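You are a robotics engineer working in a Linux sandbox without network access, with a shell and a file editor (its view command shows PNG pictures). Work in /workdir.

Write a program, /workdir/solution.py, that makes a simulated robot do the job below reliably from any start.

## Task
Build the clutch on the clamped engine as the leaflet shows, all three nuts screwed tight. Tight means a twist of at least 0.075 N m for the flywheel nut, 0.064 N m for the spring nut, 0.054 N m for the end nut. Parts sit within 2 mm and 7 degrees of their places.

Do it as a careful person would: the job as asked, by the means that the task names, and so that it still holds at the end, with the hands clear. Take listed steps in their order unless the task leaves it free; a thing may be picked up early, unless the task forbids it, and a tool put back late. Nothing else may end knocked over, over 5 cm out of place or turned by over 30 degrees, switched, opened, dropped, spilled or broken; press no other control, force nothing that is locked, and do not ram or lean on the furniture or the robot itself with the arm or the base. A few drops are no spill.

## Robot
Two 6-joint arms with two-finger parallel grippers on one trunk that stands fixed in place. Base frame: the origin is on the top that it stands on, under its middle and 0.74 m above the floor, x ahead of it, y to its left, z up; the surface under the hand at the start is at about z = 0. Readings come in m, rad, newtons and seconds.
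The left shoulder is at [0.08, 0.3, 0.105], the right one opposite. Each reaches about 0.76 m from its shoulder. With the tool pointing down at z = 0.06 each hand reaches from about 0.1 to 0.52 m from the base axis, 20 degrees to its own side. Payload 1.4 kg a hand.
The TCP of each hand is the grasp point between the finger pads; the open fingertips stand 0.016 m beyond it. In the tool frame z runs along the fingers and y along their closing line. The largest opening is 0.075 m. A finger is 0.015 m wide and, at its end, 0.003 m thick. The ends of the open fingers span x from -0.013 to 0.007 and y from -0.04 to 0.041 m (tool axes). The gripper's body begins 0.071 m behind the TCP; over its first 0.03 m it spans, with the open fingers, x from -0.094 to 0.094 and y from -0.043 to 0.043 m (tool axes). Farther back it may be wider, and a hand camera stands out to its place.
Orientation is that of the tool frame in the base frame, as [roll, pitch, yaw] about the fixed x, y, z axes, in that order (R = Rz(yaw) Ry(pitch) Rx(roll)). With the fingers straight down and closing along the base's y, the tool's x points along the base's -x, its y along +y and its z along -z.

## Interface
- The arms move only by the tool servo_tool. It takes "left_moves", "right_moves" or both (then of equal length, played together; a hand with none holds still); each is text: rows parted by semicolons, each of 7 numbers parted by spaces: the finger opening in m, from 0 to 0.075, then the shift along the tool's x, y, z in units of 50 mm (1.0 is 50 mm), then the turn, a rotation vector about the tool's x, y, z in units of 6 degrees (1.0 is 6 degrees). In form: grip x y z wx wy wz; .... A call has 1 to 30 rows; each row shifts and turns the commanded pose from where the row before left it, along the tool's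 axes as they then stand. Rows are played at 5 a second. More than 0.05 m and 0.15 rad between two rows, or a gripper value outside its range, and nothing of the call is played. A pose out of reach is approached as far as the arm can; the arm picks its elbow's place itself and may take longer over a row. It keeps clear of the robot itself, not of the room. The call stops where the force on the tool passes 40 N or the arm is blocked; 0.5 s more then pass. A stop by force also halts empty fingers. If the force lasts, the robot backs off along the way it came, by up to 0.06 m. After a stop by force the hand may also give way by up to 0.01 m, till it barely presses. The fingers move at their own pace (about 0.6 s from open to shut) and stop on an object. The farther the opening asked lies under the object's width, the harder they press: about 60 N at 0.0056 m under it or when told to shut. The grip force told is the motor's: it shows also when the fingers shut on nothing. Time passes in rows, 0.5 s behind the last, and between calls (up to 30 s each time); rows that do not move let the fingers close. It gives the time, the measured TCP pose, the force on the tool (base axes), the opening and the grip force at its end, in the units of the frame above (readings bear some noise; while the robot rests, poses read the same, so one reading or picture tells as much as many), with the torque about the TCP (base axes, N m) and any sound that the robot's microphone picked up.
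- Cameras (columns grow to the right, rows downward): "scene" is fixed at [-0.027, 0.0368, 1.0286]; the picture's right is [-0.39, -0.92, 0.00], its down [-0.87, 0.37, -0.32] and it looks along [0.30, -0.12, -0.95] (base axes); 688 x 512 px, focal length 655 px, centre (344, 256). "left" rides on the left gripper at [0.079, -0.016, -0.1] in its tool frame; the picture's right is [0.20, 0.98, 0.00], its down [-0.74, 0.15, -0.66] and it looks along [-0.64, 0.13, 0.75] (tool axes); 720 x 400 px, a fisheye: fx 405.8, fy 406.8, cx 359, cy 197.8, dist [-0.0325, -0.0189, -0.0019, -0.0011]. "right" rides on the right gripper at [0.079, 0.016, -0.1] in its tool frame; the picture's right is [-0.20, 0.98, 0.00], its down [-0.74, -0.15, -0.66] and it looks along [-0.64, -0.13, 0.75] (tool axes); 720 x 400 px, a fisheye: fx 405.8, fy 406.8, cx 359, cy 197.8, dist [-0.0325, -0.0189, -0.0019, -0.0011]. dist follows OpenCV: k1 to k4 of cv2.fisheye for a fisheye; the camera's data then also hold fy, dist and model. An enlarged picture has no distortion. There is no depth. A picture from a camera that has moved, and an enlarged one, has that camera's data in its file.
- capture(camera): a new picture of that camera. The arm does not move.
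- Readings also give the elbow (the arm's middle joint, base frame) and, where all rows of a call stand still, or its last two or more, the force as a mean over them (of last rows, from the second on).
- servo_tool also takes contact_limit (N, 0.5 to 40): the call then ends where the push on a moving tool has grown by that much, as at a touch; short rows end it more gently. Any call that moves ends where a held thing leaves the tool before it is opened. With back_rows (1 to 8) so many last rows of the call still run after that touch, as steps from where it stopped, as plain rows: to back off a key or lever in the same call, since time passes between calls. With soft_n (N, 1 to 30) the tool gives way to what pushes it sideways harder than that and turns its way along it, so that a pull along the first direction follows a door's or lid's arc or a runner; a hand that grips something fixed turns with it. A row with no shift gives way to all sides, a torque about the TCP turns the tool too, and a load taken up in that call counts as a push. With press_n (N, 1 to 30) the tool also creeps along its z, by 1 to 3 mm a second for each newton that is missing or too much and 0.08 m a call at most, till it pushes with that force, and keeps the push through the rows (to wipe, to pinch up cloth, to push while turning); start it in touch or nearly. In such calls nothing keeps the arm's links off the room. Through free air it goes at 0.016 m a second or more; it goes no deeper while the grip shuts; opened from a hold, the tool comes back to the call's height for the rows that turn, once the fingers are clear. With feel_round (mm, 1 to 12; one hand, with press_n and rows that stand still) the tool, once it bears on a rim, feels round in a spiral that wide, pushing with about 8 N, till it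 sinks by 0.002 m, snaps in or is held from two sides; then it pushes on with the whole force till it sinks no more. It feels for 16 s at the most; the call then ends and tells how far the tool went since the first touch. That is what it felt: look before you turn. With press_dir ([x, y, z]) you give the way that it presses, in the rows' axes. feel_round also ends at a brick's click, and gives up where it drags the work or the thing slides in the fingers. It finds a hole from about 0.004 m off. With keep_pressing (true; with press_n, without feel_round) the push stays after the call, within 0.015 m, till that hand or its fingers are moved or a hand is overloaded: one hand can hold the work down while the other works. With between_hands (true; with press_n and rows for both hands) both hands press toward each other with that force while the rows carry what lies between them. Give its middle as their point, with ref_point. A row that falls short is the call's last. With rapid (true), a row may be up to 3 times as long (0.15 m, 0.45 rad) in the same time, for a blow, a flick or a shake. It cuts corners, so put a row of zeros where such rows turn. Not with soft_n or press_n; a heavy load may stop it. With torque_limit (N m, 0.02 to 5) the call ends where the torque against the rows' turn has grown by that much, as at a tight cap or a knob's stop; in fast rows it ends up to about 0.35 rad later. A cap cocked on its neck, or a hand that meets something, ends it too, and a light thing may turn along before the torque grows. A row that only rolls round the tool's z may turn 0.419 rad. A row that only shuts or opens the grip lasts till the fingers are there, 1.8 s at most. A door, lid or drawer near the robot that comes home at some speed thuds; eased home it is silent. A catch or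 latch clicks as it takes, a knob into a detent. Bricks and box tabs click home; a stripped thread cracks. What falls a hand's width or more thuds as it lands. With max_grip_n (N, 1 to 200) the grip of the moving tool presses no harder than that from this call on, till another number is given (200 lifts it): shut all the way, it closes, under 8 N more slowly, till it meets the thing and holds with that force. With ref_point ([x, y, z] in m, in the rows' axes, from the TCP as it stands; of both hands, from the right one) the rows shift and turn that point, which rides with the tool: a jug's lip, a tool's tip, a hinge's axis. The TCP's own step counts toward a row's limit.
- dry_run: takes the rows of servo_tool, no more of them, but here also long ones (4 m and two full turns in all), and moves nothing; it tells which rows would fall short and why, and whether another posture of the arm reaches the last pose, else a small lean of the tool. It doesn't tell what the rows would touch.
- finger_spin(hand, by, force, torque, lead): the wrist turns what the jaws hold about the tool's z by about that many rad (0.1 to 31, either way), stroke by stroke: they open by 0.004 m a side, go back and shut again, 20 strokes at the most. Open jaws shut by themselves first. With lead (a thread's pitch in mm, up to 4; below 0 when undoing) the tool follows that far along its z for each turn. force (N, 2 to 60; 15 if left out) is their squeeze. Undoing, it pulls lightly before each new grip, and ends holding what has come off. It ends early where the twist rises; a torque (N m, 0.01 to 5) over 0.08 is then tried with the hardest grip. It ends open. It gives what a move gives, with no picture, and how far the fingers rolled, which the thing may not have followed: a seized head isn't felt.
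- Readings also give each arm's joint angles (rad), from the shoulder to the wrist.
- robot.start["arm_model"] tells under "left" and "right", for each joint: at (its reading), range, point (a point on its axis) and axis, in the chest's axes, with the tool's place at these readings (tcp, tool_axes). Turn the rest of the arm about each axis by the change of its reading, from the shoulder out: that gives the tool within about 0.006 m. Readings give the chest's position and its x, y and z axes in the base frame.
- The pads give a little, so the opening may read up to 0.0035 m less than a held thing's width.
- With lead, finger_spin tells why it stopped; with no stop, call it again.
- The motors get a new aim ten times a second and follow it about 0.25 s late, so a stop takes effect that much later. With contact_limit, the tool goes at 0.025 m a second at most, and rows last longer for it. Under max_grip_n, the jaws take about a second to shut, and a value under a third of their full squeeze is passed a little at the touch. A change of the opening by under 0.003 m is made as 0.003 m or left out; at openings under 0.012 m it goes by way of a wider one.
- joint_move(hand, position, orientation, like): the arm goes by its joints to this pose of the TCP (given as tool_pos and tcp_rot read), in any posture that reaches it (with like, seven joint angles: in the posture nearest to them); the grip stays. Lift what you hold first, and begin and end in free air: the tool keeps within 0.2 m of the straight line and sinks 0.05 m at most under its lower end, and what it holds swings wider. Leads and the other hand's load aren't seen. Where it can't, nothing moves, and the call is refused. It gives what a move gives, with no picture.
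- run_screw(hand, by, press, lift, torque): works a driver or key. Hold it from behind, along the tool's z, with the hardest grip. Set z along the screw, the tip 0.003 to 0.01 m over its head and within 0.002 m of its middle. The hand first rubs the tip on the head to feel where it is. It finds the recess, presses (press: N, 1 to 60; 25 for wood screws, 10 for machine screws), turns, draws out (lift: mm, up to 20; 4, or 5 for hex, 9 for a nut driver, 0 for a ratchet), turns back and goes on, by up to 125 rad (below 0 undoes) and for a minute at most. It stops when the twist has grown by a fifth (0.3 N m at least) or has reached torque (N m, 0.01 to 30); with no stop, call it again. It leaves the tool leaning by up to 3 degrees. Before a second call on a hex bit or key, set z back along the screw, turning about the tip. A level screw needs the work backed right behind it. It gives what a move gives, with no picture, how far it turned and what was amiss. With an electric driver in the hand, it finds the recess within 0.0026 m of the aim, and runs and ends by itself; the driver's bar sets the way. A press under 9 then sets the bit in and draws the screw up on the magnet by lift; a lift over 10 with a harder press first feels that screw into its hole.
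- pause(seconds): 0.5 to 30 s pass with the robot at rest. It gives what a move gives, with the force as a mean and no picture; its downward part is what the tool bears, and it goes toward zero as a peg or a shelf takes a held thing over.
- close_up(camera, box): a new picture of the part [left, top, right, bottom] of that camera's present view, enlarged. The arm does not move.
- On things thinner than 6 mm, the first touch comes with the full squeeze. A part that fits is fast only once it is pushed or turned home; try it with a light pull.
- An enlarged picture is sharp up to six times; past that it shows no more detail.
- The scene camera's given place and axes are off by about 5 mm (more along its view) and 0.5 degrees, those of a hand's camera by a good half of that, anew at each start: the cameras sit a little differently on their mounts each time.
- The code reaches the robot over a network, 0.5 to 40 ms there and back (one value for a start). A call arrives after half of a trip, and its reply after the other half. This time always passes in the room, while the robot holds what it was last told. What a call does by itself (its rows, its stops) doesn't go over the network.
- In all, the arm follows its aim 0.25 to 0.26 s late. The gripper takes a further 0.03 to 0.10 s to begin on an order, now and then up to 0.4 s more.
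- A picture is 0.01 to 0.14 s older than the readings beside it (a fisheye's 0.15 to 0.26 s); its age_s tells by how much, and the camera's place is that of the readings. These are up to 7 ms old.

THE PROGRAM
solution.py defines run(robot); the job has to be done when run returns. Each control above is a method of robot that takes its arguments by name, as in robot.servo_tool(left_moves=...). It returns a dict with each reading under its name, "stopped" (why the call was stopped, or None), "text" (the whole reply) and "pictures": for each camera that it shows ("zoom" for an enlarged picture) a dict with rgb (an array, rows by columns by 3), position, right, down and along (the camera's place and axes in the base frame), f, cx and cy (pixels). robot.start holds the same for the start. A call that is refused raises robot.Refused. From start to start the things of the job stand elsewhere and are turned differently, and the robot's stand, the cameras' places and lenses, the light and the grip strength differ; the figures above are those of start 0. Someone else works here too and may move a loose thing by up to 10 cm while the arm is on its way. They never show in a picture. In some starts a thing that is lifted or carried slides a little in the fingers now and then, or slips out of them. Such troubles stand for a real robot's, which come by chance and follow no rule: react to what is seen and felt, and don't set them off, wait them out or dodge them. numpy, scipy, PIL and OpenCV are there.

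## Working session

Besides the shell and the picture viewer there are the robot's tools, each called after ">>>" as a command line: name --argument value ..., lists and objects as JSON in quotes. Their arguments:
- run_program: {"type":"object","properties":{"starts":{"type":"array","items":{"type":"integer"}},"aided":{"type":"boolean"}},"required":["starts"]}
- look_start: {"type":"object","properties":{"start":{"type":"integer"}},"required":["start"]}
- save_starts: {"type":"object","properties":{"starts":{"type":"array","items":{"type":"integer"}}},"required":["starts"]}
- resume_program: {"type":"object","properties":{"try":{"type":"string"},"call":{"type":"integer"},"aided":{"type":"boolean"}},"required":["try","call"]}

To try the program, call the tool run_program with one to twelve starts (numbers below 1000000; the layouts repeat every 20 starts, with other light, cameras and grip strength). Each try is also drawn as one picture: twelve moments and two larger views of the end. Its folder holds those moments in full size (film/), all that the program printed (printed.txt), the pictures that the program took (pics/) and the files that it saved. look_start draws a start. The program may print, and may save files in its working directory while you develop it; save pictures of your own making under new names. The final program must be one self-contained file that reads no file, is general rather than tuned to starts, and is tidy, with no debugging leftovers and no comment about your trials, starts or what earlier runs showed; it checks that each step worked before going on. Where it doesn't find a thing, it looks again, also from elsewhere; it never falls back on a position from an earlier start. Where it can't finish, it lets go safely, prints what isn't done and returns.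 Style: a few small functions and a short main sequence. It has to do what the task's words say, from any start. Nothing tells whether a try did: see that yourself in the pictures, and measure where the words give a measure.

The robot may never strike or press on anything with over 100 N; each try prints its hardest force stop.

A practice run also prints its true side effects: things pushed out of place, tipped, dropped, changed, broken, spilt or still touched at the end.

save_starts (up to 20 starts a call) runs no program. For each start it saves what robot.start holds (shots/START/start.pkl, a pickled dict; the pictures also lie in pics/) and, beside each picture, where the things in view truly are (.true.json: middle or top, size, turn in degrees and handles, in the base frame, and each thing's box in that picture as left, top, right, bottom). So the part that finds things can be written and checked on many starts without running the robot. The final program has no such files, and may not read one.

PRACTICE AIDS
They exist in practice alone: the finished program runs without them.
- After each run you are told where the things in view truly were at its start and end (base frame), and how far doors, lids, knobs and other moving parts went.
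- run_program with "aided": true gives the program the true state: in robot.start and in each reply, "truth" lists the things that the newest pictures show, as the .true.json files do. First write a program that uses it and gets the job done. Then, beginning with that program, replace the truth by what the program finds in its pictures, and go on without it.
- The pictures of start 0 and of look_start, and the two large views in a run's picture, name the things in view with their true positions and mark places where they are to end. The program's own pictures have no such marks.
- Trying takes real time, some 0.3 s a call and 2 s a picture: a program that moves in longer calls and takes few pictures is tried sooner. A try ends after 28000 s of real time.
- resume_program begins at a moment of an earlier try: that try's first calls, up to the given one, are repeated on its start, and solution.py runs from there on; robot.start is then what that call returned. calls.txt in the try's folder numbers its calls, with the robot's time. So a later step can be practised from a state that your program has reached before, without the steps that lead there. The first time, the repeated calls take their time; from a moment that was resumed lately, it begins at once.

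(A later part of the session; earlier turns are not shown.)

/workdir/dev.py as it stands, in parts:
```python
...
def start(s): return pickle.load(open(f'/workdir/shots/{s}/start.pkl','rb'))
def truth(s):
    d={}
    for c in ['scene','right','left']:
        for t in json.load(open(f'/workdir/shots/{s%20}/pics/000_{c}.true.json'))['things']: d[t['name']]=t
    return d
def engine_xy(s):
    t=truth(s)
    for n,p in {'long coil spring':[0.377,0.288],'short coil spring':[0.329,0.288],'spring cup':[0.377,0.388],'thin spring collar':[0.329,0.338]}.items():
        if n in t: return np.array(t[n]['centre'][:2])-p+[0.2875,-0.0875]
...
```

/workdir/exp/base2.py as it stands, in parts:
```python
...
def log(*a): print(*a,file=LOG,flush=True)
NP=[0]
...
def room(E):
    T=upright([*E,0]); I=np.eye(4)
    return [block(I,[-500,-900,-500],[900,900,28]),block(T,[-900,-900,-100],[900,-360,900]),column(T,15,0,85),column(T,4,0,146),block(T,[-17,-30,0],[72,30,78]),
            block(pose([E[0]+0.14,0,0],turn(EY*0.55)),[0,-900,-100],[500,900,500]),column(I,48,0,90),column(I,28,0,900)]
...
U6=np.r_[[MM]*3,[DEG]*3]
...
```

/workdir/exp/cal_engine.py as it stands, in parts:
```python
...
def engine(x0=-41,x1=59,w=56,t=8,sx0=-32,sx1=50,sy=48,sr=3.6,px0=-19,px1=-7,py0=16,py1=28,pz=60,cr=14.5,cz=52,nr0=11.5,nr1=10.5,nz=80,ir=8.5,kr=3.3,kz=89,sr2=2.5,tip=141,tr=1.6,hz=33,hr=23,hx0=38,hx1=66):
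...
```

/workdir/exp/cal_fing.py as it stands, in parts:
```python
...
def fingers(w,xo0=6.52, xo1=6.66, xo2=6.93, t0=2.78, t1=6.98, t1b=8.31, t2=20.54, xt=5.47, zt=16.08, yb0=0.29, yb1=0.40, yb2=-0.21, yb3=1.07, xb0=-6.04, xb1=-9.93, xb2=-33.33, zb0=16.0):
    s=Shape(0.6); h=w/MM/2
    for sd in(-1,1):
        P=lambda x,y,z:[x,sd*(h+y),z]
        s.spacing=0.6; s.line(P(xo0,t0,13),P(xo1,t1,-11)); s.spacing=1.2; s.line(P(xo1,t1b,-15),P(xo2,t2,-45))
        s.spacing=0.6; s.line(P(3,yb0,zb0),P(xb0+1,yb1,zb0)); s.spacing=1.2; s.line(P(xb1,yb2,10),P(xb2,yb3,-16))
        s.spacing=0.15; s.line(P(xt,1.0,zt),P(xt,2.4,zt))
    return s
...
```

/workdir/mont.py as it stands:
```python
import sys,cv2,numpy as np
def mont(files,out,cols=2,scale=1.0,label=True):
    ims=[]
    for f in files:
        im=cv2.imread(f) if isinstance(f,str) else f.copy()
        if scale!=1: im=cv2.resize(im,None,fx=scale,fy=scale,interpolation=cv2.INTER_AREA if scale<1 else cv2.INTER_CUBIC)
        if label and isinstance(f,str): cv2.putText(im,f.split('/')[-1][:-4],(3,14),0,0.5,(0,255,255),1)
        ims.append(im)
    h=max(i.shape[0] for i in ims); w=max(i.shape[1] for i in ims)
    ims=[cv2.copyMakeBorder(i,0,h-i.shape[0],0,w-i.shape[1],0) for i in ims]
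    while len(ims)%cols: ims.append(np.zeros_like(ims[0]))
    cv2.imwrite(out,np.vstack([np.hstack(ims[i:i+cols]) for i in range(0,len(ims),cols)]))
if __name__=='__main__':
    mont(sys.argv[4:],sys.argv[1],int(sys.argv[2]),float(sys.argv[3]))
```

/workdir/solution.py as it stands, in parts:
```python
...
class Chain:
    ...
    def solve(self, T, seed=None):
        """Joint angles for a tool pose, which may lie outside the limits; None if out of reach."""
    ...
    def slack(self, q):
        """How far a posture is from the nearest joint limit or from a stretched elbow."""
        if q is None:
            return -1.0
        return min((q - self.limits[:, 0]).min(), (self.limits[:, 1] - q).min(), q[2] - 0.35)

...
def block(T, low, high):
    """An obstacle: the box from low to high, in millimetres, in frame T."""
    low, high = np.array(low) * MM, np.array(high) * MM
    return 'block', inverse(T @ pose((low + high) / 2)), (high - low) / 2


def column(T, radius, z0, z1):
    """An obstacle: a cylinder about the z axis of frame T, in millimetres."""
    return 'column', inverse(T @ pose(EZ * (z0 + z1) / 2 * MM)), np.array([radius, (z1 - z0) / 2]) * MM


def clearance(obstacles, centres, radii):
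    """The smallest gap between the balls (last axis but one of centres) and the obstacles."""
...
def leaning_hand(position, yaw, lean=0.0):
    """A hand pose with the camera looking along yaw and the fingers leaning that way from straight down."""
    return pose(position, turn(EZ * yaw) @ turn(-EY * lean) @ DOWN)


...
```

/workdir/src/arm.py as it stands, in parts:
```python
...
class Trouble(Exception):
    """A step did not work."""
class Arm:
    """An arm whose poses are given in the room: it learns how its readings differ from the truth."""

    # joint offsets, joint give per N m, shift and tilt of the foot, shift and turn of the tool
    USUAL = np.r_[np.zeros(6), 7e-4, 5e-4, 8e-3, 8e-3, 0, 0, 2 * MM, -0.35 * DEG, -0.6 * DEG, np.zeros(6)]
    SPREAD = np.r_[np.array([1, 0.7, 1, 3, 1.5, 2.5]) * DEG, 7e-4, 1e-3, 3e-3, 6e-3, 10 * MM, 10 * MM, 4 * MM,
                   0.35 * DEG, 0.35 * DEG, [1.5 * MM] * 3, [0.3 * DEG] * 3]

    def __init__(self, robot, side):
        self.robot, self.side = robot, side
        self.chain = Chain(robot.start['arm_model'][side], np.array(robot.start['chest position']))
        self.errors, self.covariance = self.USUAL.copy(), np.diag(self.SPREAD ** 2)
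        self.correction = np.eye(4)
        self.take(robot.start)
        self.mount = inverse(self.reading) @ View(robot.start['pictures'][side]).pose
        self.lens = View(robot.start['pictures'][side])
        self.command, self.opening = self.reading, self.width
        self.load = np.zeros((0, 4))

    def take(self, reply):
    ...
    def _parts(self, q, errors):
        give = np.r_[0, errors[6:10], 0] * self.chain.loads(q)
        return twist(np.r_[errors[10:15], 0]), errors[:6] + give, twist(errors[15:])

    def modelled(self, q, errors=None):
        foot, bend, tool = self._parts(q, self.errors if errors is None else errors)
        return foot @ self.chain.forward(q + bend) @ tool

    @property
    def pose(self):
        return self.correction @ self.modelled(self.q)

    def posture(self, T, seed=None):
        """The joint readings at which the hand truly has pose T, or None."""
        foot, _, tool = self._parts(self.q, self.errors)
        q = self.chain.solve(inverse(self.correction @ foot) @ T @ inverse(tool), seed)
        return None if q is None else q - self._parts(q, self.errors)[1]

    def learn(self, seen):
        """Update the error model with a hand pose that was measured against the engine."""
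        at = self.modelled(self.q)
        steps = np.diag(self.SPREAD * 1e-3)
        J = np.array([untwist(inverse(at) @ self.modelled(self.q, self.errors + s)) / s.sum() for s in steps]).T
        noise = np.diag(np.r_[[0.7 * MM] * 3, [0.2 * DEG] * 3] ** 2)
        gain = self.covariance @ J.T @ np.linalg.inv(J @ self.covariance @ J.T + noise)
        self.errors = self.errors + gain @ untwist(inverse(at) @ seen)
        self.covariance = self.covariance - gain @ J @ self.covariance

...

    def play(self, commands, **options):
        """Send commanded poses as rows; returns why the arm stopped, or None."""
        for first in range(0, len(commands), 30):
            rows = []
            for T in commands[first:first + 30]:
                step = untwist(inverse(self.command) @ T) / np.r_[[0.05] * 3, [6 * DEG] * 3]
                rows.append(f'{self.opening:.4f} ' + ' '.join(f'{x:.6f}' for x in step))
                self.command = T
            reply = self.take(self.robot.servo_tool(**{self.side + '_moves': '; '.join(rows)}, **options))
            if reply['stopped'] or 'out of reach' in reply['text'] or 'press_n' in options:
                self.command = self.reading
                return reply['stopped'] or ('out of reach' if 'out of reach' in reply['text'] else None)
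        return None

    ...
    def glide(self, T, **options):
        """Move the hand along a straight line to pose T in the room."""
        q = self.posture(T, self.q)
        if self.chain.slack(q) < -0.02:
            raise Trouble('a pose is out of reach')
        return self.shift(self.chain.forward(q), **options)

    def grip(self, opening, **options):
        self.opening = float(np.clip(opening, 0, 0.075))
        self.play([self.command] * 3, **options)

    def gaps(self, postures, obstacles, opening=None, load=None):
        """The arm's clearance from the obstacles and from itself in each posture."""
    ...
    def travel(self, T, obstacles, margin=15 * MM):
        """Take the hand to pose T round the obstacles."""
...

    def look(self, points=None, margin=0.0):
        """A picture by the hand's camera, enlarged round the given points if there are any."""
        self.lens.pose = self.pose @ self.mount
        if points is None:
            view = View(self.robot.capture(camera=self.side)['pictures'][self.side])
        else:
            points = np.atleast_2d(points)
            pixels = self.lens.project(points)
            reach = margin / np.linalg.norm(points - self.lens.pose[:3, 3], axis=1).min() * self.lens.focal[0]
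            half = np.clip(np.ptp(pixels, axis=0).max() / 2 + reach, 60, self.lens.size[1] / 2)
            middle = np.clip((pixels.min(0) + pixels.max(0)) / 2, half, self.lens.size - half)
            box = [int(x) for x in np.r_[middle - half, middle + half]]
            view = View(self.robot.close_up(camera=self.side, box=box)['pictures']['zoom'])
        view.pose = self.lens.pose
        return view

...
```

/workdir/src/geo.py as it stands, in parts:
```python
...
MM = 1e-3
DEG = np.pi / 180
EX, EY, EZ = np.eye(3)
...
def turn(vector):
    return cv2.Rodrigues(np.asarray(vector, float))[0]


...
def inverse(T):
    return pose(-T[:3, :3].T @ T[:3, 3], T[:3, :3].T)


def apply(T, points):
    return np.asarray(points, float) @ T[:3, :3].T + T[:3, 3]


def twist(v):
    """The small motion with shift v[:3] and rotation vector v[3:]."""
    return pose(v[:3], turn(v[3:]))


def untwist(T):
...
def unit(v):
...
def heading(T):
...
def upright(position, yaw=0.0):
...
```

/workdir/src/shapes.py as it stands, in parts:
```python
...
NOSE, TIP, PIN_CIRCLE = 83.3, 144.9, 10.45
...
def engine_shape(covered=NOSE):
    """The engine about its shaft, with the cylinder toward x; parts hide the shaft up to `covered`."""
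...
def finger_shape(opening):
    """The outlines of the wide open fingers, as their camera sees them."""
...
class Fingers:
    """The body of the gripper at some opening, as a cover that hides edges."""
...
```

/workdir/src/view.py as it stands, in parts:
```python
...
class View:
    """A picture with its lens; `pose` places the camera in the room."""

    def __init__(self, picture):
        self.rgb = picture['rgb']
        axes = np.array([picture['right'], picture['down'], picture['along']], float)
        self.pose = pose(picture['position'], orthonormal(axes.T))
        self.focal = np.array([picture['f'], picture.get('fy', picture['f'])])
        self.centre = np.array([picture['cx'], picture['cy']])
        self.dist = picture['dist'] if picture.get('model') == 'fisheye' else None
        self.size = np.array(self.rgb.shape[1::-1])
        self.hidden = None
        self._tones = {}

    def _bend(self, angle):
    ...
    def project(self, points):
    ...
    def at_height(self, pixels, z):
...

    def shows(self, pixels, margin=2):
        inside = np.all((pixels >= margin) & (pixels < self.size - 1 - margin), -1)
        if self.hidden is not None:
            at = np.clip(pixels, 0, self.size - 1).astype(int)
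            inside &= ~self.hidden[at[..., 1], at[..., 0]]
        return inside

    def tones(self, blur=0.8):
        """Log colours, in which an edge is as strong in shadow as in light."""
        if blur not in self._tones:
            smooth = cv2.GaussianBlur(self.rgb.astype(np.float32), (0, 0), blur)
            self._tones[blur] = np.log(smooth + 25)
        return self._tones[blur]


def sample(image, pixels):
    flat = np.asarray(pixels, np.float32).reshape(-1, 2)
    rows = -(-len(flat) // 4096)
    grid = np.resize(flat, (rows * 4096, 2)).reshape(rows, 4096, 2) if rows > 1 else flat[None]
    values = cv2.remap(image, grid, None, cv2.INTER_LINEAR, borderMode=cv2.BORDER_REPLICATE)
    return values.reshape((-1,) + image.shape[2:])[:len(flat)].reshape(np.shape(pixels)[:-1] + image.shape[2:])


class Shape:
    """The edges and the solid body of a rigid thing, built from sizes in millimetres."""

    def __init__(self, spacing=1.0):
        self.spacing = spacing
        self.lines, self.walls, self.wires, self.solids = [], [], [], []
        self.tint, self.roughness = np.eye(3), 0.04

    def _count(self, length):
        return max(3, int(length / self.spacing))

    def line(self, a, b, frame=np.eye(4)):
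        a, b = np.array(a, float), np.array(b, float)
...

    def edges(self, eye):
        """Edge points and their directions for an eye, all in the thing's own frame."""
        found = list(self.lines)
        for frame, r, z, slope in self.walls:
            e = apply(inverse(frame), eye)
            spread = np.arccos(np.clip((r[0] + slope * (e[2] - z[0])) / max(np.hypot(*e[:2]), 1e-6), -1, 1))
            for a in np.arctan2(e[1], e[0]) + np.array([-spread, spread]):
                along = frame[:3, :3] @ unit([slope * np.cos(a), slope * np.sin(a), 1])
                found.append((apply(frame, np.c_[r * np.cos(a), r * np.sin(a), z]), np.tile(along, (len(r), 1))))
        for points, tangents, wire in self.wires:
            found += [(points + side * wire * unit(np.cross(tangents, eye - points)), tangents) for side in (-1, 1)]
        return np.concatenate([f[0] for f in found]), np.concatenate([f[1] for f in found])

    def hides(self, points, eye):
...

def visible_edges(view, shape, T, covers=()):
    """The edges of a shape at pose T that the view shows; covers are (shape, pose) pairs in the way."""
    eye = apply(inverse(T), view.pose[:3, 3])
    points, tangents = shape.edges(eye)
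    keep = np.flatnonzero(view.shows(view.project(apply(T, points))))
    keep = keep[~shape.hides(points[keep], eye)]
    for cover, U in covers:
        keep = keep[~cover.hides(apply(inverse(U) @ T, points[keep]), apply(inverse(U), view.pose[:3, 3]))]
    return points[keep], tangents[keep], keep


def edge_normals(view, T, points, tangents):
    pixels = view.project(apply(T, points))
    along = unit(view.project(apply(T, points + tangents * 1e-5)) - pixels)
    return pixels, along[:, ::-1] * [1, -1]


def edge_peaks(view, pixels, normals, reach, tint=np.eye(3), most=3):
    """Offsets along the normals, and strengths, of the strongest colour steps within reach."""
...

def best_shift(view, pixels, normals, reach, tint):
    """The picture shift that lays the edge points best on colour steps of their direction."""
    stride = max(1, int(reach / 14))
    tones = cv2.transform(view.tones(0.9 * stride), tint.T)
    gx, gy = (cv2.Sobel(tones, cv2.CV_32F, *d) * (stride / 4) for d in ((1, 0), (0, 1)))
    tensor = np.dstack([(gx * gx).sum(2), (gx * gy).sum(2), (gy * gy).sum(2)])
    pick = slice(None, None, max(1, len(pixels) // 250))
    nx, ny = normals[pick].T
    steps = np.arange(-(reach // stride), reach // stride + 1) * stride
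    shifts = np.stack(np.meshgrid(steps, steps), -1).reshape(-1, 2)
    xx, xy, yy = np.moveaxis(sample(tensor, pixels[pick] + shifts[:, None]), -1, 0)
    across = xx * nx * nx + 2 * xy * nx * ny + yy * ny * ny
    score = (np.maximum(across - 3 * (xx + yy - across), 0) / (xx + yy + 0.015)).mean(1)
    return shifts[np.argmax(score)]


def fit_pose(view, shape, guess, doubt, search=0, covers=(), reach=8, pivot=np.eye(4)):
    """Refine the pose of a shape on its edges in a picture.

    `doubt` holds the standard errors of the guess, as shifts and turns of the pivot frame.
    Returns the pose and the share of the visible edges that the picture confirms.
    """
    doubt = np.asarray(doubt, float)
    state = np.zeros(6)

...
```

View /workdir/v/a.png

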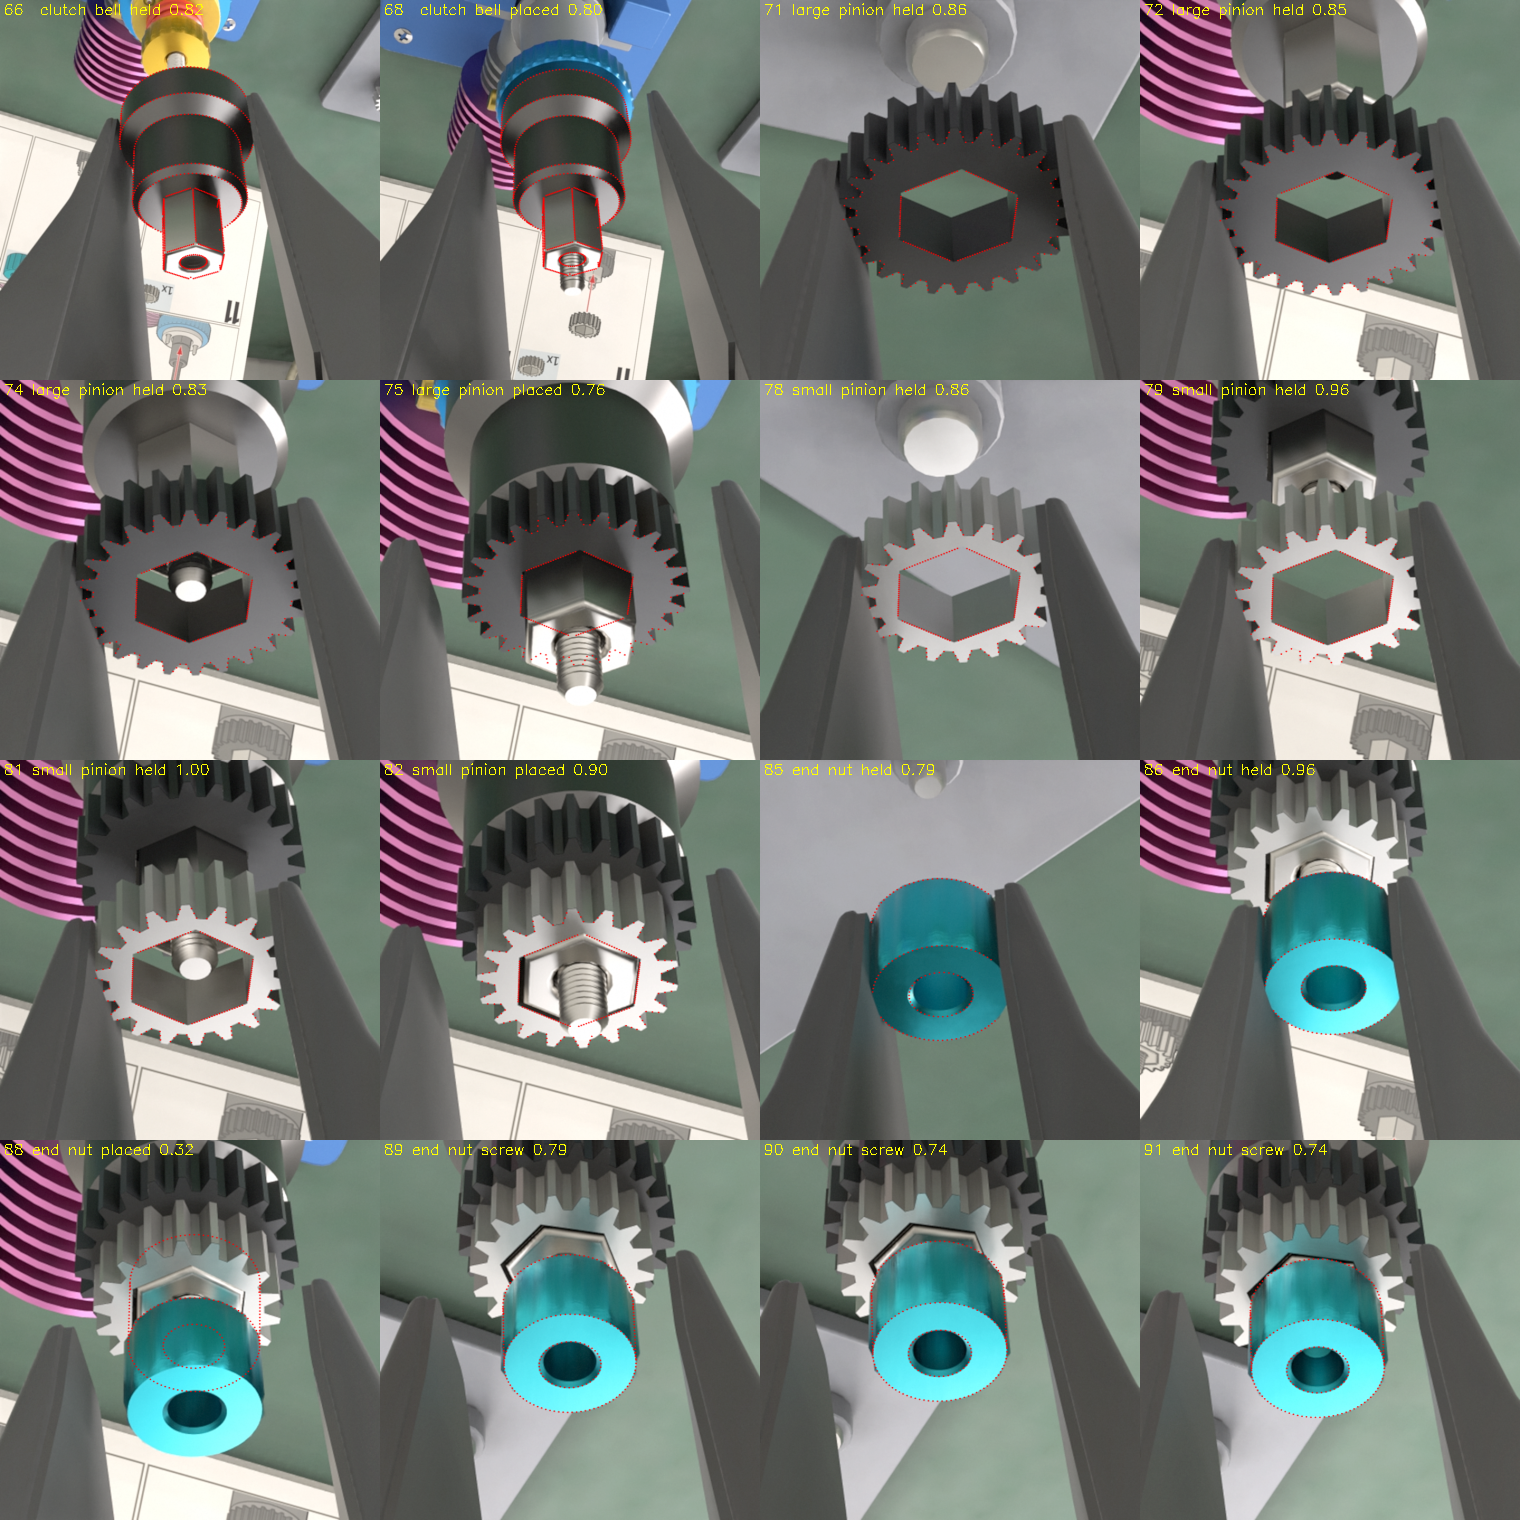

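```bash
cd /workdir && cat > /tmp/a.py <<'E'
from dev import *
class R: start=start(0)
A=Arm(R,'right'); print(A.chain.limits.T)
for z in (0.15,0.2,0.25,0.3):
  for r in (0.1,0.15,0.2,0.25,0.3,0.35,0.4):
    out=[]
    for rel in (0,60,90,120):
        ok=[l for l in range(-30,61,5) if A.chain.slack(A.posture(leaning_hand([0.08+r,-0.3,z],rel*DEG,l*DEG)))>0.05]
        out.append(f'{min(ok):4d}..{max(ok):3d}' if ok else '    -    ')
    print(z,r,*out)
for s in range(20):
    t=truth(s); E=engine_xy(s)
    print(s,None if E is None else E.round(3),[(n.split()[-1],*np.round(t[n]['centre'],3).tolist(),t[n]['tilt']) for n in ('blue flywheel','flywheel nut','clutch spring','two-speed clutch bell') if n in t])
E
./py /tmp/a.py
```

```text
[[-2.58 -1.54  0.03 -1.54  0.03 -2.06]
 [ 3.02  2.06  3.05  1.54  3.11  2.06]]
0.15 0.1    0.. 50   10.. 20     -         -    
0.15 0.15   -5.. 60   -5.. 45  -15.. 10  -30.. -5
0.15 0.2   -5.. 60  -10.. 60  -30.. 20  -30..  5
0.15 0.25    0.. 60   -5.. 60  -30.. 25  -30..  5
0.15 0.3    0.. 60    0.. 60  -30.. 25  -30..  0
0.15 0.35    5.. 60    5.. 60  -10..  5  -30..  0
0.15 0.4   10.. 60   15.. 60     -      -30.. -5
0.2 0.1   20.. 55     -         -         -    
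0.2 0.15   15.. 60     -         -         -    
0.2 0.2   10.. 60   20.. 50     -         -    
0.2 0.25   10.. 60   15.. 60     -      -30..-15
0.2 0.3   10.. 60   20.. 60     -      -30..-15
0.2 0.35   15.. 60   25.. 60     -      -30..-15
0.2 0.4   20.. 60   35.. 60     -      -30..-20
0.25 0.1   35.. 55     -         -         -    
0.25 0.15   25.. 60     -         -         -    
0.25 0.2   25.. 60     -         -         -    
0.25 0.25   20.. 60     -         -         -    
0.25 0.3   20.. 60   45.. 60     -         -    
0.25 0.35   25.. 60   45.. 60     -         -    
0.25 0.4   30.. 60   50.. 60     -         -    
0.3 0.1   45.. 55     -         -         -    
0.3 0.15   40.. 60     -         -         -    
0.3 0.2   35.. 60     -         -         -    
0.3 0.25   30.. 60     -         -         -    
0.3 0.3   30.. 60     -         -         -    
0.3 0.35   35.. 60     -         -         -    
0.3 0.4   40.. 60     -         -         -    
0 [ 0.34 -0.14] [('flywheel', 0.413, -0.06, 0.008, 0), ('nut', 0.349, -0.423, 0.007, 94), ('spring', 0.256, 0.089, 0.005, 0), ('bell', 0.191, 0.039, 0.021, 0)]
1 [ 0.34 -0.14] [('flywheel', 0.421, -0.187, 0.008, 0), ('nut', 0.292, -0.389, 0.007, 94), ('spring', 0.245, -0.079, 0.005, 0), ('bell', 0.192, -0.09, 0.021, 0)]
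2 [ 0.34 -0.14] [('flywheel', 0.356, -0.201, 0.013, 16), ('nut', 0.367, -0.086, 0.015, 95), ('spring', 0.286, -0.227, 0.005, 0), ('bell', 0.303, 0.13, 0.021, 0)]
3 [ 0.29 -0.19] [('flywheel', 0.291, -0.23, 0.016, 0), ('spring', 0.238, 0.113, 0.005, 0), ('bell', 0.154, 0.07, 0.021, 0)]
4 [ 0.34 -0.14] [('flywheel', 0.283, -0.412, 0.008, 0), ('nut', 0.439, -0.35, 0.007, 94), ('spring', 0.431, -0.072, 0.005, 0), ('bell', 0.145, 0.039, 0.021, 0)]
5 [ 0.29 -0.09] [('flywheel', 0.239, -0.338, 0.008, 0), ('nut', 0.221, -0.039, 0.007, 94), ('spring', 0.289, 0.165, 0.014, 0), ('bell', 0.141, -0.055, 0.021, 0)]
6 [ 0.29 -0.19] [('flywheel', 0.167, -0.229, 0.008, 0), ('nut', 0.367, -0.453, 0.007, 94), ('spring', 0.359, -0.349, 0.005, 0), ('bell', 0.095, -0.031, 0.021, 0)]
7 [ 0.29 -0.09] [('flywheel', 0.416, -0.092, 0.008, 0), ('nut', 0.159, -0.25, 0.007, 94), ('spring', 0.428, 0.158, 0.005, 0), ('bell', 0.152, -0.109, 0.021, 0)]
8 [ 0.34 -0.09] [('flywheel', 0.413, -0.002, 0.008, 0), ('nut', 0.291, -0.173, 0.007, 94), ('spring', 0.449, -0.064, 0.005, 0), ('bell', 0.335, -0.006, 0.025, 18)]
9 [ 0.24 -0.24] [('flywheel', 0.249, -0.248, 0.008, 0), ('nut', 0.363, -0.204, 0.015, 95), ('spring', 0.438, -0.312, 0.005, 0), ('bell', 0.259, -0.135, 0.021, 0)]
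10 [ 0.29 -0.09] [('flywheel', 0.347, -0.349, 0.008, 0), ('nut', 0.186, -0.23, 0.007, 94), ('spring', 0.433, -0.043, 0.005, 0), ('bell', 0.154, -0.095, 0.021, 0)]
11 [ 0.34 -0.14] [('flywheel', 0.232, -0.407, 0.008, 0), ('nut', 0.487, -0.242, 0.007, 94), ('spring', 0.467, -0.042, 0.005, 0), ('bell', 0.411, -0.24, 0.021, 0)]
12 [ 0.29 -0.19] [('flywheel', 0.188, -0.299, 0.008, 0), ('nut', 0.255, -0.174, 0.015, 94), ('spring', 0.258, 0.042, 0.005, 0), ('bell', 0.304, 0.078, 0.021, 0)]
13 [ 0.34 -0.14] [('flywheel', 0.408, -0.404, 0.008, 0), ('nut', 0.343, -0.206, 0.007, 94), ('spring', 0.099, -0.022, 0.005, 0), ('bell', 0.374, -0.076, 0.029, 0)]
14 [ 0.34 -0.14] [('flywheel', 0.213, -0.197, 0.008, 0), ('nut', 0.329, -0.05, 0.007, 94), ('spring', 0.254, 0.172, 0.005, 0), ('bell', 0.371, 0.072, 0.021, 0)]
15 [ 0.34 -0.14] [('flywheel', 0.229, -0.279, 0.008, 0), ('nut', 0.342, -0.094, 0.015, 95), ('spring', 0.434, 0.056, 0.005, 0), ('bell', 0.373, 0.16, 0.021, 0)]
16 [ 0.24 -0.19] [('flywheel', 0.371, -0.108, 0.013, 15), ('spring', 0.22, -0.146, 0.005, 0), ('bell', 0.128, -0.01, 0.021, 0)]
17 [ 0.29 -0.14] [('flywheel', 0.393, -0.203, 0.008, 0), ('nut', 0.274, -0.345, 0.016, 95), ('spring', 0.397, 0.032, 0.005, 0), ('bell', 0.305, 0.148, 0.021, 0)]
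18 [ 0.29 -0.09] [('flywheel', 0.167, -0.182, 0.008, 0), ('nut', 0.289, -0.151, 0.007, 94), ('spring', 0.103, -0.075, 0.005, 0), ('bell', 0.218, 0.008, 0.021, 0)]
19 [ 0.29 -0.09] [('flywheel', 0.174, -0.272, 0.008, 0), ('nut', 0.168, -0.065, 0.007, 94), ('spring', 0.419, 0.107, 0.005, 0), ('bell', 0.323, 0.135, 0.025, 19)]
```

```bash
cd /workdir && mkdir -p old && cp -r src exp/base2.py exp/base3.py build.sh old/ && python3 - <<'E'
s=open('src/view.py').read()
a=s.index('def best_shift'); b=s.index('def fit_pose')
s=s[:a]+'''def best_shift(view, shape, T, reach, covers=(), grain=None):
    """The picture shift, up to `reach` metres, that lays a shape's edges best on the picture's, and its score."""
    scale = view.scale(T[:3, 3])
    stride = max(1, round((grain or max(reach / 14, 0.2 * MM)) * scale))
    points, tangents = visible_edges(view, shape, T, covers, most=130)
    if len(points) < 12:
        return np.zeros(2), 0.0
    pixels, normals = edge_normals(view, T, points, tangents)
    maps, r = view.directions(stride, shape.tint), min(int(reach * scale / stride) + 1, View.BORDER)
    kinds = np.round(np.arctan2(normals[:, 1], normals[:, 0]) / np.pi * len(maps)).astype(int) % len(maps)
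    corners = np.round((pixels + 0.5) / stride - 0.5).astype(int) + View.BORDER - r
    score = sum(maps[k, y:y + 2 * r + 1, x:x + 2 * r + 1] for k, (x, y) in zip(kinds, corners)) / len(points)
    return (np.array(np.unravel_index(score.argmax(), score.shape))[::-1] - r) * stride, float(score.max())


'''+s[b:]
s=s.replace('''        self.hidden = None
        self._tones = {}
''','''        self._tones, self._directions = {}, {}
''')
s=s.replace('''    """A picture with its lens; `pose` places the camera in the room."""
''','''    """A picture with its lens; `pose` places the camera in the room."""

    BORDER = 40
''')
a=s.index('    def shows('); b=s.index('def sample')
s=s[:a]+'''    def shows(self, pixels, margin=2):
        return np.all((pixels >= margin) & (pixels < self.size - 1 - margin), -1)

    def scale(self, point):
        """Pixels to the metre at a point."""
        return self.focal[0] / np.linalg.norm(point - self.pose[:3, 3])

    def tones(self, blur=0.8):
        """Log colours, in which an edge is as strong in shadow as in light."""
        if blur not in self._tones:
            smooth = cv2.GaussianBlur(self.rgb.astype(np.float32), (0, 0), blur)
            self._tones[blur] = np.log(smooth + 25)
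        return self._tones[blur]

    def hues(self, points):
        """Log ratios of red and blue to green where the points are seen."""
        tones = sample(self.tones(1.5), self.project(points))
        return tones[..., ::2] - tones[..., 1:2]

    def directions(self, stride, tint):
        """For each of twelve directions, how clearly the shrunk picture shows an edge that faces that way."""
        key = stride, tint.tobytes()
        if key not in self._directions:
            small = cv2.resize(self.tones(), None, fx=1 / stride, fy=1 / stride, interpolation=cv2.INTER_AREA)
            small = cv2.transform(cv2.GaussianBlur(small, (0, 0), 0.7), tint.T)
            gx, gy = (cv2.Sobel(small, cv2.CV_32F, *d) / 4 for d in ((1, 0), (0, 1)))
            xx, xy, yy = (gx * gx).sum(2), (gx * gy).sum(2), (gy * gy).sum(2)
            a = (np.arange(12, dtype=np.float32) * np.pi / 12)[:, None, None]
            across = xx * np.cos(a) ** 2 + xy * np.sin(2 * a) + yy * np.sin(a) ** 2
            maps = np.maximum(across - 3 * (xx + yy - across), 0) / (xx + yy + 0.012)
            self._directions[key] = np.pad(maps, [(0, 0)] + [(self.BORDER, self.BORDER + 2)] * 2)
        return self._directions[key]


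'''+s[b:]
a=s.index('def visible_edges'); b=s.index('def edge_normals')
s=s[:a]+'''def visible_edges(view, shape, T, covers=(), most=1000):
    """The edges of a shape at pose T that the view shows; covers are (shape, pose) pairs in the way."""
    eye = apply(inverse(T), view.pose[:3, 3])
    points, tangents = shape.edges(eye)
    keep = np.flatnonzero(view.shows(view.project(apply(T, points))))
    keep = keep[np.linspace(0, len(keep) - 1, min(most, len(keep))).astype(int)]
    keep = keep[~shape.hides(points[keep], eye)]
    for cover, U in covers:
        keep = keep[~cover.hides(apply(inverse(U) @ T, points[keep]), apply(inverse(U), view.pose[:3, 3]))]
    return points[keep], tangents[keep]


'''+s[b:]
a=s.index('def fit_pose')
s=s[:a]+'''def fit_pose(view, shape, guess, doubt, search=0.0, covers=(), pivot=np.eye(4)):
    """Refine the pose of a shape on its edges in a picture, after a search as far as `search` round the guess.

    `doubt` holds the standard errors of the guess, as shifts and turns of the pivot frame.
    Returns the pose and the share of the visible edges that the picture confirms.
    """
    def placed(s):
        return guess @ pivot @ twist(s * doubt) @ inverse(pivot)

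    def slopes(points):
        pixels = view.project(apply(placed(state), points))
        return np.stack([(view.project(apply(placed(state + 1e-3 * d), points)) - pixels) / 1e-3 for d in np.eye(6)], -1)

    state = np.zeros(6)
    if search:
        J = slopes(shape.middle()[None])[0]
        state = J.T @ np.linalg.solve(J @ J.T + np.eye(2), best_shift(view, shape, guess, search, covers)[0])
    scale = view.scale(guess[:3, 3])
    fine = max(0.7, shape.roughness * MM * scale)
    first = min(max(0.7 * MM, search / 8) * scale + 3, 14)
    for width in (max(int(w), round(4 * fine)) for w in (first, first / 1.5, first / 2.5, 0)):
        points, tangents = visible_edges(view, shape, placed(state), covers, most=600)
        if len(points) < 12:
            return guess, 0.0
        pixels, normals = edge_normals(view, placed(state), points, tangents)
        offsets, strength = edge_peaks(view, pixels, normals, width, shape.tint)
        J = np.einsum('ni,nij->nj', normals, slopes(points))
        change = np.zeros(6)
        for sigma in np.geomspace(width / 1.7, max(fine, width / 5), 8):
            weight = strength * np.exp(-0.5 * ((offsets - (J @ change)[:, None]) / sigma) ** 2)
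            weight /= (weight.sum(1, keepdims=True) + 0.15) * (2 * sigma) ** 2
            change = np.linalg.solve((J.T * weight.sum(1)) @ J + np.eye(6), J.T @ (weight * offsets).sum(1) - state)
        state = state + change
    close = np.abs(offsets - (J @ change)[:, None]) < 1.85 * fine
    return placed(state), float(np.minimum((strength * close).max(1) * 3, 1).mean())


'''
s=s.replace('''    def edges(self, eye):''','''    def middle(self):
        return self.edges(EX)[0].mean(0)

    def edges(self, eye):''')
open('src/view.py','w').write(s)

s=open('src/arm.py').read()
s=s.replace('''    SPREAD = np.r_[np.array([1, 0.7, 1, 3, 1.5, 2.5]) * DEG, 7e-4, 1e-3, 3e-3, 6e-3, 10 * MM, 10 * MM, 4 * MM,''','''    SPREAD = np.r_[np.array([2.5, 0.7, 1, 3, 1.5, 2.5]) * DEG, 7e-4, 1e-3, 3e-3, 6e-3, 20 * MM, 20 * MM, 4 * MM,''')
s=s.replace("        self.correction = np.eye(4)\n","        self.stand, self.correction = np.eye(4), np.eye(4)\n")
s=s.replace("return twist(np.r_[errors[10:15], 0]), errors","return self.stand @ twist(np.r_[errors[10:15], 0]), errors")
s=s.replace('''    @property
    def pose(self):''','''    @property
    def base(self):
        return self._parts(self.q, self.errors)[0]

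    @property
    def pose(self):''')
a=s.index('    def learn('); b=s.index('    def play(')
s=s[:a]+'''    def _slopes(self):
        back = inverse(self.modelled(self.q))
        return np.array([untwist(back @ self.modelled(self.q, self.errors + s)) / s.sum() for s in np.diag(self.SPREAD * 1e-3)]).T

    def learn(self, seen):
        """Update the error model with a hand pose that was measured against the engine."""
        J, noise = self._slopes(), np.diag(np.r_[[0.8 * MM] * 3, [0.25 * DEG] * 3] ** 2)
        gain = self.covariance @ J.T @ np.linalg.inv(J @ self.covariance @ J.T + noise)
        self.errors = self.errors + gain @ untwist(inverse(self.modelled(self.q)) @ seen)
        self.covariance = self.covariance - gain @ J @ self.covariance

    def doubt(self):
        """Standard errors of the hand's pose, in its own axes."""
        J = self._slopes()
        return np.sqrt(np.diag(J @ self.covariance @ J.T) + np.r_[[1.2 * MM] * 3, [0.35 * DEG] * 3] ** 2)

'''+s[b:]
a=s.index('    def look(')
s=s[:a]+'''    def picture(self, box=None):
        """A picture by the hand's camera, or an enlarged part of it."""
        if box is None:
            view = View(self.robot.capture(camera=self.side)['pictures'][self.side])
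        else:
            view = View(self.robot.close_up(camera=self.side, box=[int(x) for x in box])['pictures']['zoom'])
        view.pose = self.pose @ self.mount
        view.covers = [(Fingers(self.width), self.pose)]
        return view

    def look(self, points, margin):
        """An enlarged picture of the points and a margin round them."""
        self.lens.pose = self.pose @ self.mount
        points = np.atleast_2d(points)
        pixels = self.lens.project(points)
        half = np.clip(np.ptp(pixels, axis=0).max() / 2 + margin * self.lens.scale(points.mean(0)), 60, self.lens.size[1] / 2)
        middle = np.clip((pixels.min(0) + pixels.max(0)) / 2, half, self.lens.size - half)
        return self.picture(np.r_[middle - half, middle + half])

    def find_mount(self):
        """Measure where the camera sits on the hand by the outlines of the open fingers."""
        view = self.look(apply(self.pose, [[0, 0.045, 0.02], [0, -0.045, 0.02], [0, 0.05, -0.04], [0, -0.05, -0.04]]), 0.01)
        view.pose, view.covers = self.mount, []
        doubt = np.r_[2.5 * MM, 2.5 * MM, 4 * MM, [0.25 * DEG] * 3]
        U, _ = fit_pose(view, finger_shape(self.width), np.eye(4), doubt, 7 * MM, pivot=self.mount)
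        U, quality = fit_pose(view, finger_shape(self.width), U, doubt, pivot=inverse(U) @ self.mount)
        note('mount', quality, untwist(inverse(self.mount) @ U @ self.mount) / U6)  #dbg
        if quality > 0.7:
            self.mount = inverse(U) @ self.mount
        return quality > 0.7


'''
open('src/arm.py','w').write(s)
s=open('src/view.py').read()
s=s.replace("        self._tones, self._directions = {}, {}\n","        self.covers = []\n        self._tones, self._directions = {}, {}\n")
s=s.replace("    for cover, U in covers:\n","    for cover, U in [*view.covers, *covers]:\n")
open('src/view.py','w').write(s)
E
cat > src/bench.py <<'E'
# ---------------------------------------------------------------- the bench: its frame has the engine's shaft for z axis

ROOM = np.eye(4)
ENGINE_BODY = [column(ROOM, 15, 0, 56), column(ROOM, 12, 0, 84), block(ROOM, [-16, -30, 0], [-2, 30, 58]),
               block(ROOM, [0, -17, 0], [41, 17, 55]), block(ROOM, [40, -24, 0], [72, 24, 62]),
               block(ROOM, [8, -17, 0], [28, 17, 78])]
ENGINE = ENGINE_BODY + [column(ROOM, 3, 0, TIP), block(ROOM, [-40, -58, 0], [62, 58, 8])]
ENGINE_EXTENT = np.array([[0, 0, TIP], [62, 60, 0], [-40, -60, 0], [62, -60, 0], [-40, 60, 0]]) * MM
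TILES = [(x, 0, x + 250, 250) for x in (0, 235, 470)]


def slab(height):
    return block(ROOM, [-2000, -2000, -500], [2000, 2000, height])


def lattice(xs, ys, z=0.0):
    return np.stack([*np.meshgrid(xs, ys, indexing='ij'), np.full((len(xs), len(ys)), z)], -1)


class Bench:
    """What is known of the bench: its bounds, the trays, and where the parts lie or sit."""

    def __init__(self, arm):
        self.arm = arm
        self.leaflet, self.wall = 0.13, None
        self.trays, self.loose, self.built = [], {}, {}
        self.views, self.lookouts = [], []

    def fixtures(self):
        """The engine, the leaflet, the wall, the robot's trunk and its other arm."""
        base = self.arm.base
        wall = apply(base, [0.3, -0.41, 0])[1] if self.wall is None else self.wall
        return ENGINE + [block(pose(EX * self.leaflet, turn(EY * 0.45)), [0, -900, -100], [500, 900, 500]),
                         block(pose(EY * wall), [-900, -500, -100], [900, 0, 900]), column(base, 46, 0, 90),
                         column(base, 26, 0, 900), block(base, [-50, 245, 0], [500, 400, 450])]

    def see_hand(self, covers=(), slack=1.0):
        """The hand's pose as a picture of the engine tells it (None if it doesn't), and that picture."""
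        arm, covers = self.arm, [*covers, *((part.shape, T) for part, T in self.built.items())]
        shape = engine_shape(max([NOSE] + [(T[2, 3] + part.height) / MM for part, T in self.built.items()]))
        view, doubt = arm.look(ENGINE_EXTENT, 0.01), arm.doubt() * slack
        reach = 2 * np.linalg.norm(doubt[:3]) + 0.2 * np.linalg.norm(doubt[3:])
        U, quality = fit_pose(view, shape, ROOM, doubt, reach, covers, arm.pose)
        U, quality = fit_pose(view, shape, U, doubt, 0, covers, arm.pose)
        note('  engine', round(quality, 2), untwist(inverse(arm.pose) @ inverse(U) @ arm.pose) / U6)  #dbg
        view.pose, view.covers = inverse(U) @ view.pose, [(view.covers[0][0], inverse(U) @ arm.pose)]
        return (inverse(U) @ arm.pose if quality > 0.65 else None), view

    def spot_engine(self):
        """Look for the engine's magenta cylinder; if it is there, put the bench's frame on its shaft."""
        arm, view = self.arm, self.arm.picture()
        red, green, blue = np.moveaxis(view.tones(1.5), -1, 0)
        magenta = cv2.morphologyEx(np.uint8(np.minimum(red, blue) > green + 0.25), cv2.MORPH_OPEN, np.ones((5, 5)))
        _, _, boxes, middles = cv2.connectedComponentsWithStats(magenta)
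        for blob in np.argsort(-boxes[1:, 4])[:2] + 1:
            cylinder = view.at_height(middles[blob], 0.045) * [1, 1, 0]
            close = arm.look(cylinder + 0.05 * EZ, 0.13)
            guesses = [upright(cylinder, yaw) @ pose(-56 * MM * EX) for yaw in np.arange(0, 360, 10) * DEG]
            guesses.sort(key=lambda T: -best_shift(close, engine_shape(), T, 0.03)[1])
            doubt = np.r_[[0.01] * 3, [0.05] * 3]
            fits = [fit_pose(close, engine_shape(), T, doubt, 0.03, pivot=pose(0.04 * EZ)) for T in guesses[:4]]
            U, quality = max((fit_pose(close, engine_shape(), U, doubt, pivot=pose(0.04 * EZ)) for U, _ in fits), key=lambda f: f[1])
            note('spot engine', cylinder, [round(f[1], 2) for f in fits], quality, untwist(U) / U6); keep(close, 'engine')  #dbg
            if quality > 0.65:
                seen, read = inverse(U) @ arm.pose, arm.pose
                arm.stand = turn_level(seen @ inverse(read), read[:3, 3]) @ arm.stand
                arm.learn(seen)
                return True
        return False

    def find_engine(self):
        arm = self.arm
        known = arm.find_mount()
        arm.glide(leaning_hand([arm.pose[0, 3] - 0.01, arm.pose[1, 3], 0.195], 0, 22 * DEG))
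        for x, y, yaw in ((0.23, -0.27, 35), (0.3, -0.15, 30), (0.25, -0.3, 0), (0.27, -0.05, 60)):
            arm.travel(leaning_hand([x, y, 0.195], yaw * DEG, 15 * DEG), [slab(160)], 10 * MM)
            known = known or arm.find_mount()
            if known and self.spot_engine():
                return
        raise Trouble('the engine was not found')

    def outward(self, point):
        """The heading from the shoulder to a point."""
        out = point - apply(self.arm.base, self.arm.chain.points[0])
        return np.arctan2(out[1], out[0])

    def circle_engine(self):
        """Learn the arm's errors from views of the engine from three sides."""
        arm, out, learnt = self.arm, self.outward(np.zeros(3)), 0
        for yaw, lean, z in ((0, 0.25, 0.175), (1.2, 0.05, 0.15), (0, 0.45, 0.14), (-1.2, 0.05, 0.15)):
            H = leaning_hand(turn(EZ * (out + yaw)) @ [-0.075, 0, z], out + yaw, lean)
            try:
                arm.travel(H, self.fixtures() + [slab(65)], 25 * MM)
            except Trouble:
                continue
            seen, view = self.see_hand()
            if seen is not None:
                arm.learn(seen)
                self.views.append(view)
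                learnt += 1
        if learnt < 2:
            raise Trouble('the engine could not be measured')

    def list_lookouts(self):
        """Hand poses over the bench, each with how well it shows every patch of the work area."""
        arm, obstacles = self.arm, self.fixtures() + [slab(65)]
        patches = apply(arm.base, lattice(np.arange(0.07, 0.53, 0.025), np.arange(-0.5, 0.22, 0.025), 0.008)).reshape(-1, 3)
        patches = patches[clearance(self.fixtures(), patches[:, None] + 0.005 * EZ, 0) > 0]
        for place in apply(arm.base, lattice(np.arange(0.17, 0.47, 0.07), np.arange(-0.36, 0.15, 0.08))).reshape(-1, 3):
            for yaw in self.outward(place) + np.arange(-120, 121, 30) * DEG:
                for z, lean in ((0.135, 0), (0.165, 10), (0.195, 22)):
                    H = leaning_hand([*place[:2], z], yaw, lean * DEG)
                    q = arm.posture(H)
                    if arm.chain.slack(q) < 0.06 or arm.gaps(q, obstacles, 0.013)[0] < 0.025:
                        continue
                    arm.lens.pose = H @ arm.mount
                    sight, pixels = arm.lens.pose[:3, 3] - patches, arm.lens.project(patches)
                    shown = arm.lens.shows(pixels, 25) & (pixels[:, 1] < np.where(abs(pixels[:, 0] - 360) > 100, 225, 140))
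                    rays = patches[shown, None] + sight[shown, None] / sight[shown, None, 2:] * np.linspace(0.005, 0.08, 8)[:, None]
                    shown[shown] = clearance(ENGINE_BODY, rays, 0) > 5 * MM
                    self.lookouts.append((H, shown * np.clip(4 * unit(sight)[:, 2] - 2, 0, 1)))
                    break
        self.unseen = np.ones(len(patches))

    def look_round(self):
        """Take pictures from the lookout that shows most of what has been seen least."""
        arm = self.arm
        arm.grip(0.013)
        while self.lookouts:
            H, shown = self.lookouts.pop(int(np.argmax([shown @ self.unseen for _, shown in self.lookouts])))
            try:
                arm.travel(H, self.fixtures() + [slab(65)], 20 * MM)
            except Trouble:
                continue
            self.unseen *= 1 - 0.9 * shown
            note('lookout', H[:3, 3], round(heading(H) / DEG), 'unseen', self.unseen.mean().round(3), (self.unseen > 0.5).sum())  #dbg
            views = [arm.picture(box) for box in TILES]
            self.views += views
            return views
        raise Trouble('there is nowhere left to look from')


E
cat >> src/geo.py <<'E'
def turn_level(T, point):
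    """The motion about an upright axis that moves the point sideways as T does."""
    R = turn(EZ * heading(T))
    return pose((apply(T, point) - R @ point) * [1, 1, 0], R)


E
cat > exp/dbg.py <<'E'
import pickle, time
np.set_printoptions(precision=2,suppress=True,linewidth=200)
LOG=[None]; NP=[0]; U6=np.r_[[MM]*3,[DEG]*3]; ROBOT=[None]; T0=time.time()
def note(*a):
    if LOG[0] is None: LOG[0]=open('log.txt','w')
    r=ROBOT[0]; print(f'[{r.n} {r.t:.0f}]' if r else '',*[round(float(x),3) if isinstance(x,float) else x for x in a],file=LOG[0],flush=True)
def pack(v):
    d=dict(jpg=cv2.imencode('.jpg',v.rgb[:,:,::-1],[1,97,cv2.IMWRITE_JPEG_SAMPLING_FACTOR,cv2.IMWRITE_JPEG_SAMPLING_FACTOR_444])[1],position=v.pose[:3,3],right=v.pose[:3,0],down=v.pose[:3,1],along=v.pose[:3,2],f=v.focal[0],fy=v.focal[1],cx=v.centre[0],cy=v.centre[1],covers=[((c.half-0.4)*2*MM,T) for c,T in v.covers])
    if v.dist is not None: d.update(dist=v.dist,model='fisheye')
    return d
def unpack(d):
    v=View(dict(d,rgb=cv2.imdecode(d['jpg'],1)[:,:,::-1].copy())); v.covers=[(Fingers(w),T) for w,T in d['covers']]; v.meta=d; return v
def keep(v,what,**meta):
    NP[0]+=1; pickle.dump(dict(pack(v),what=what,**meta),open(f'pic{NP[0]:03d}.pkl','wb')); return v
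class Count:
    def __init__(s,r,n=0): s._r=r; s.n=n; s.t=0; s.start=r.start; s.Refused=r.Refused; s.truth={}; s.see(r.start); ROBOT[0]=s
    def see(s,rep):
        s.t=rep.get('t',s.t)
        for x in rep.get('truth',[]) or []: s.truth[x['name']]=x
    def __getattr__(s,k):
        f=getattr(s._r,k)
        def g(**kw):
            s.n+=1; rep=f(**kw); s.see(rep); return rep
        return g
E
cat > exp/s1.py <<'E'
def run(robot):
    robot=Count(robot); arm=Arm(robot,'right'); arm.take(robot.pause(seconds=0.5)); arm.command=arm.reading
    b=Bench(arm); b.find_engine(); b.circle_engine(); note('base',untwist(inverse(arm.base))/U6,arm.errors[:6]/DEG)
    t=time.time(); b.list_lookouts(); note(len(b.lookouts),time.time()-t)
    for k in range(7): b.look_round()
    pickle.dump(dict(views=[pack(v) for v in b.views],truth=robot.truth,base=arm.base,start=robot.start,arm={k:v for k,v in arm.__dict__.items() if k not in('robot','chain','lens')}),open('survey.pkl','wb'))
E
cat > build.sh <<'E'
#!/bin/bash
cd /workdir; cat src/geo.py src/view.py src/kin.py src/shapes.py src/arm.py src/bench.py $(ls src/job.py 2>/dev/null) exp/dbg.py "$@" > solution.py; ./py -m py_compile solution.py
E
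./build.sh exp/s1.py
```

```text
(no output)
```

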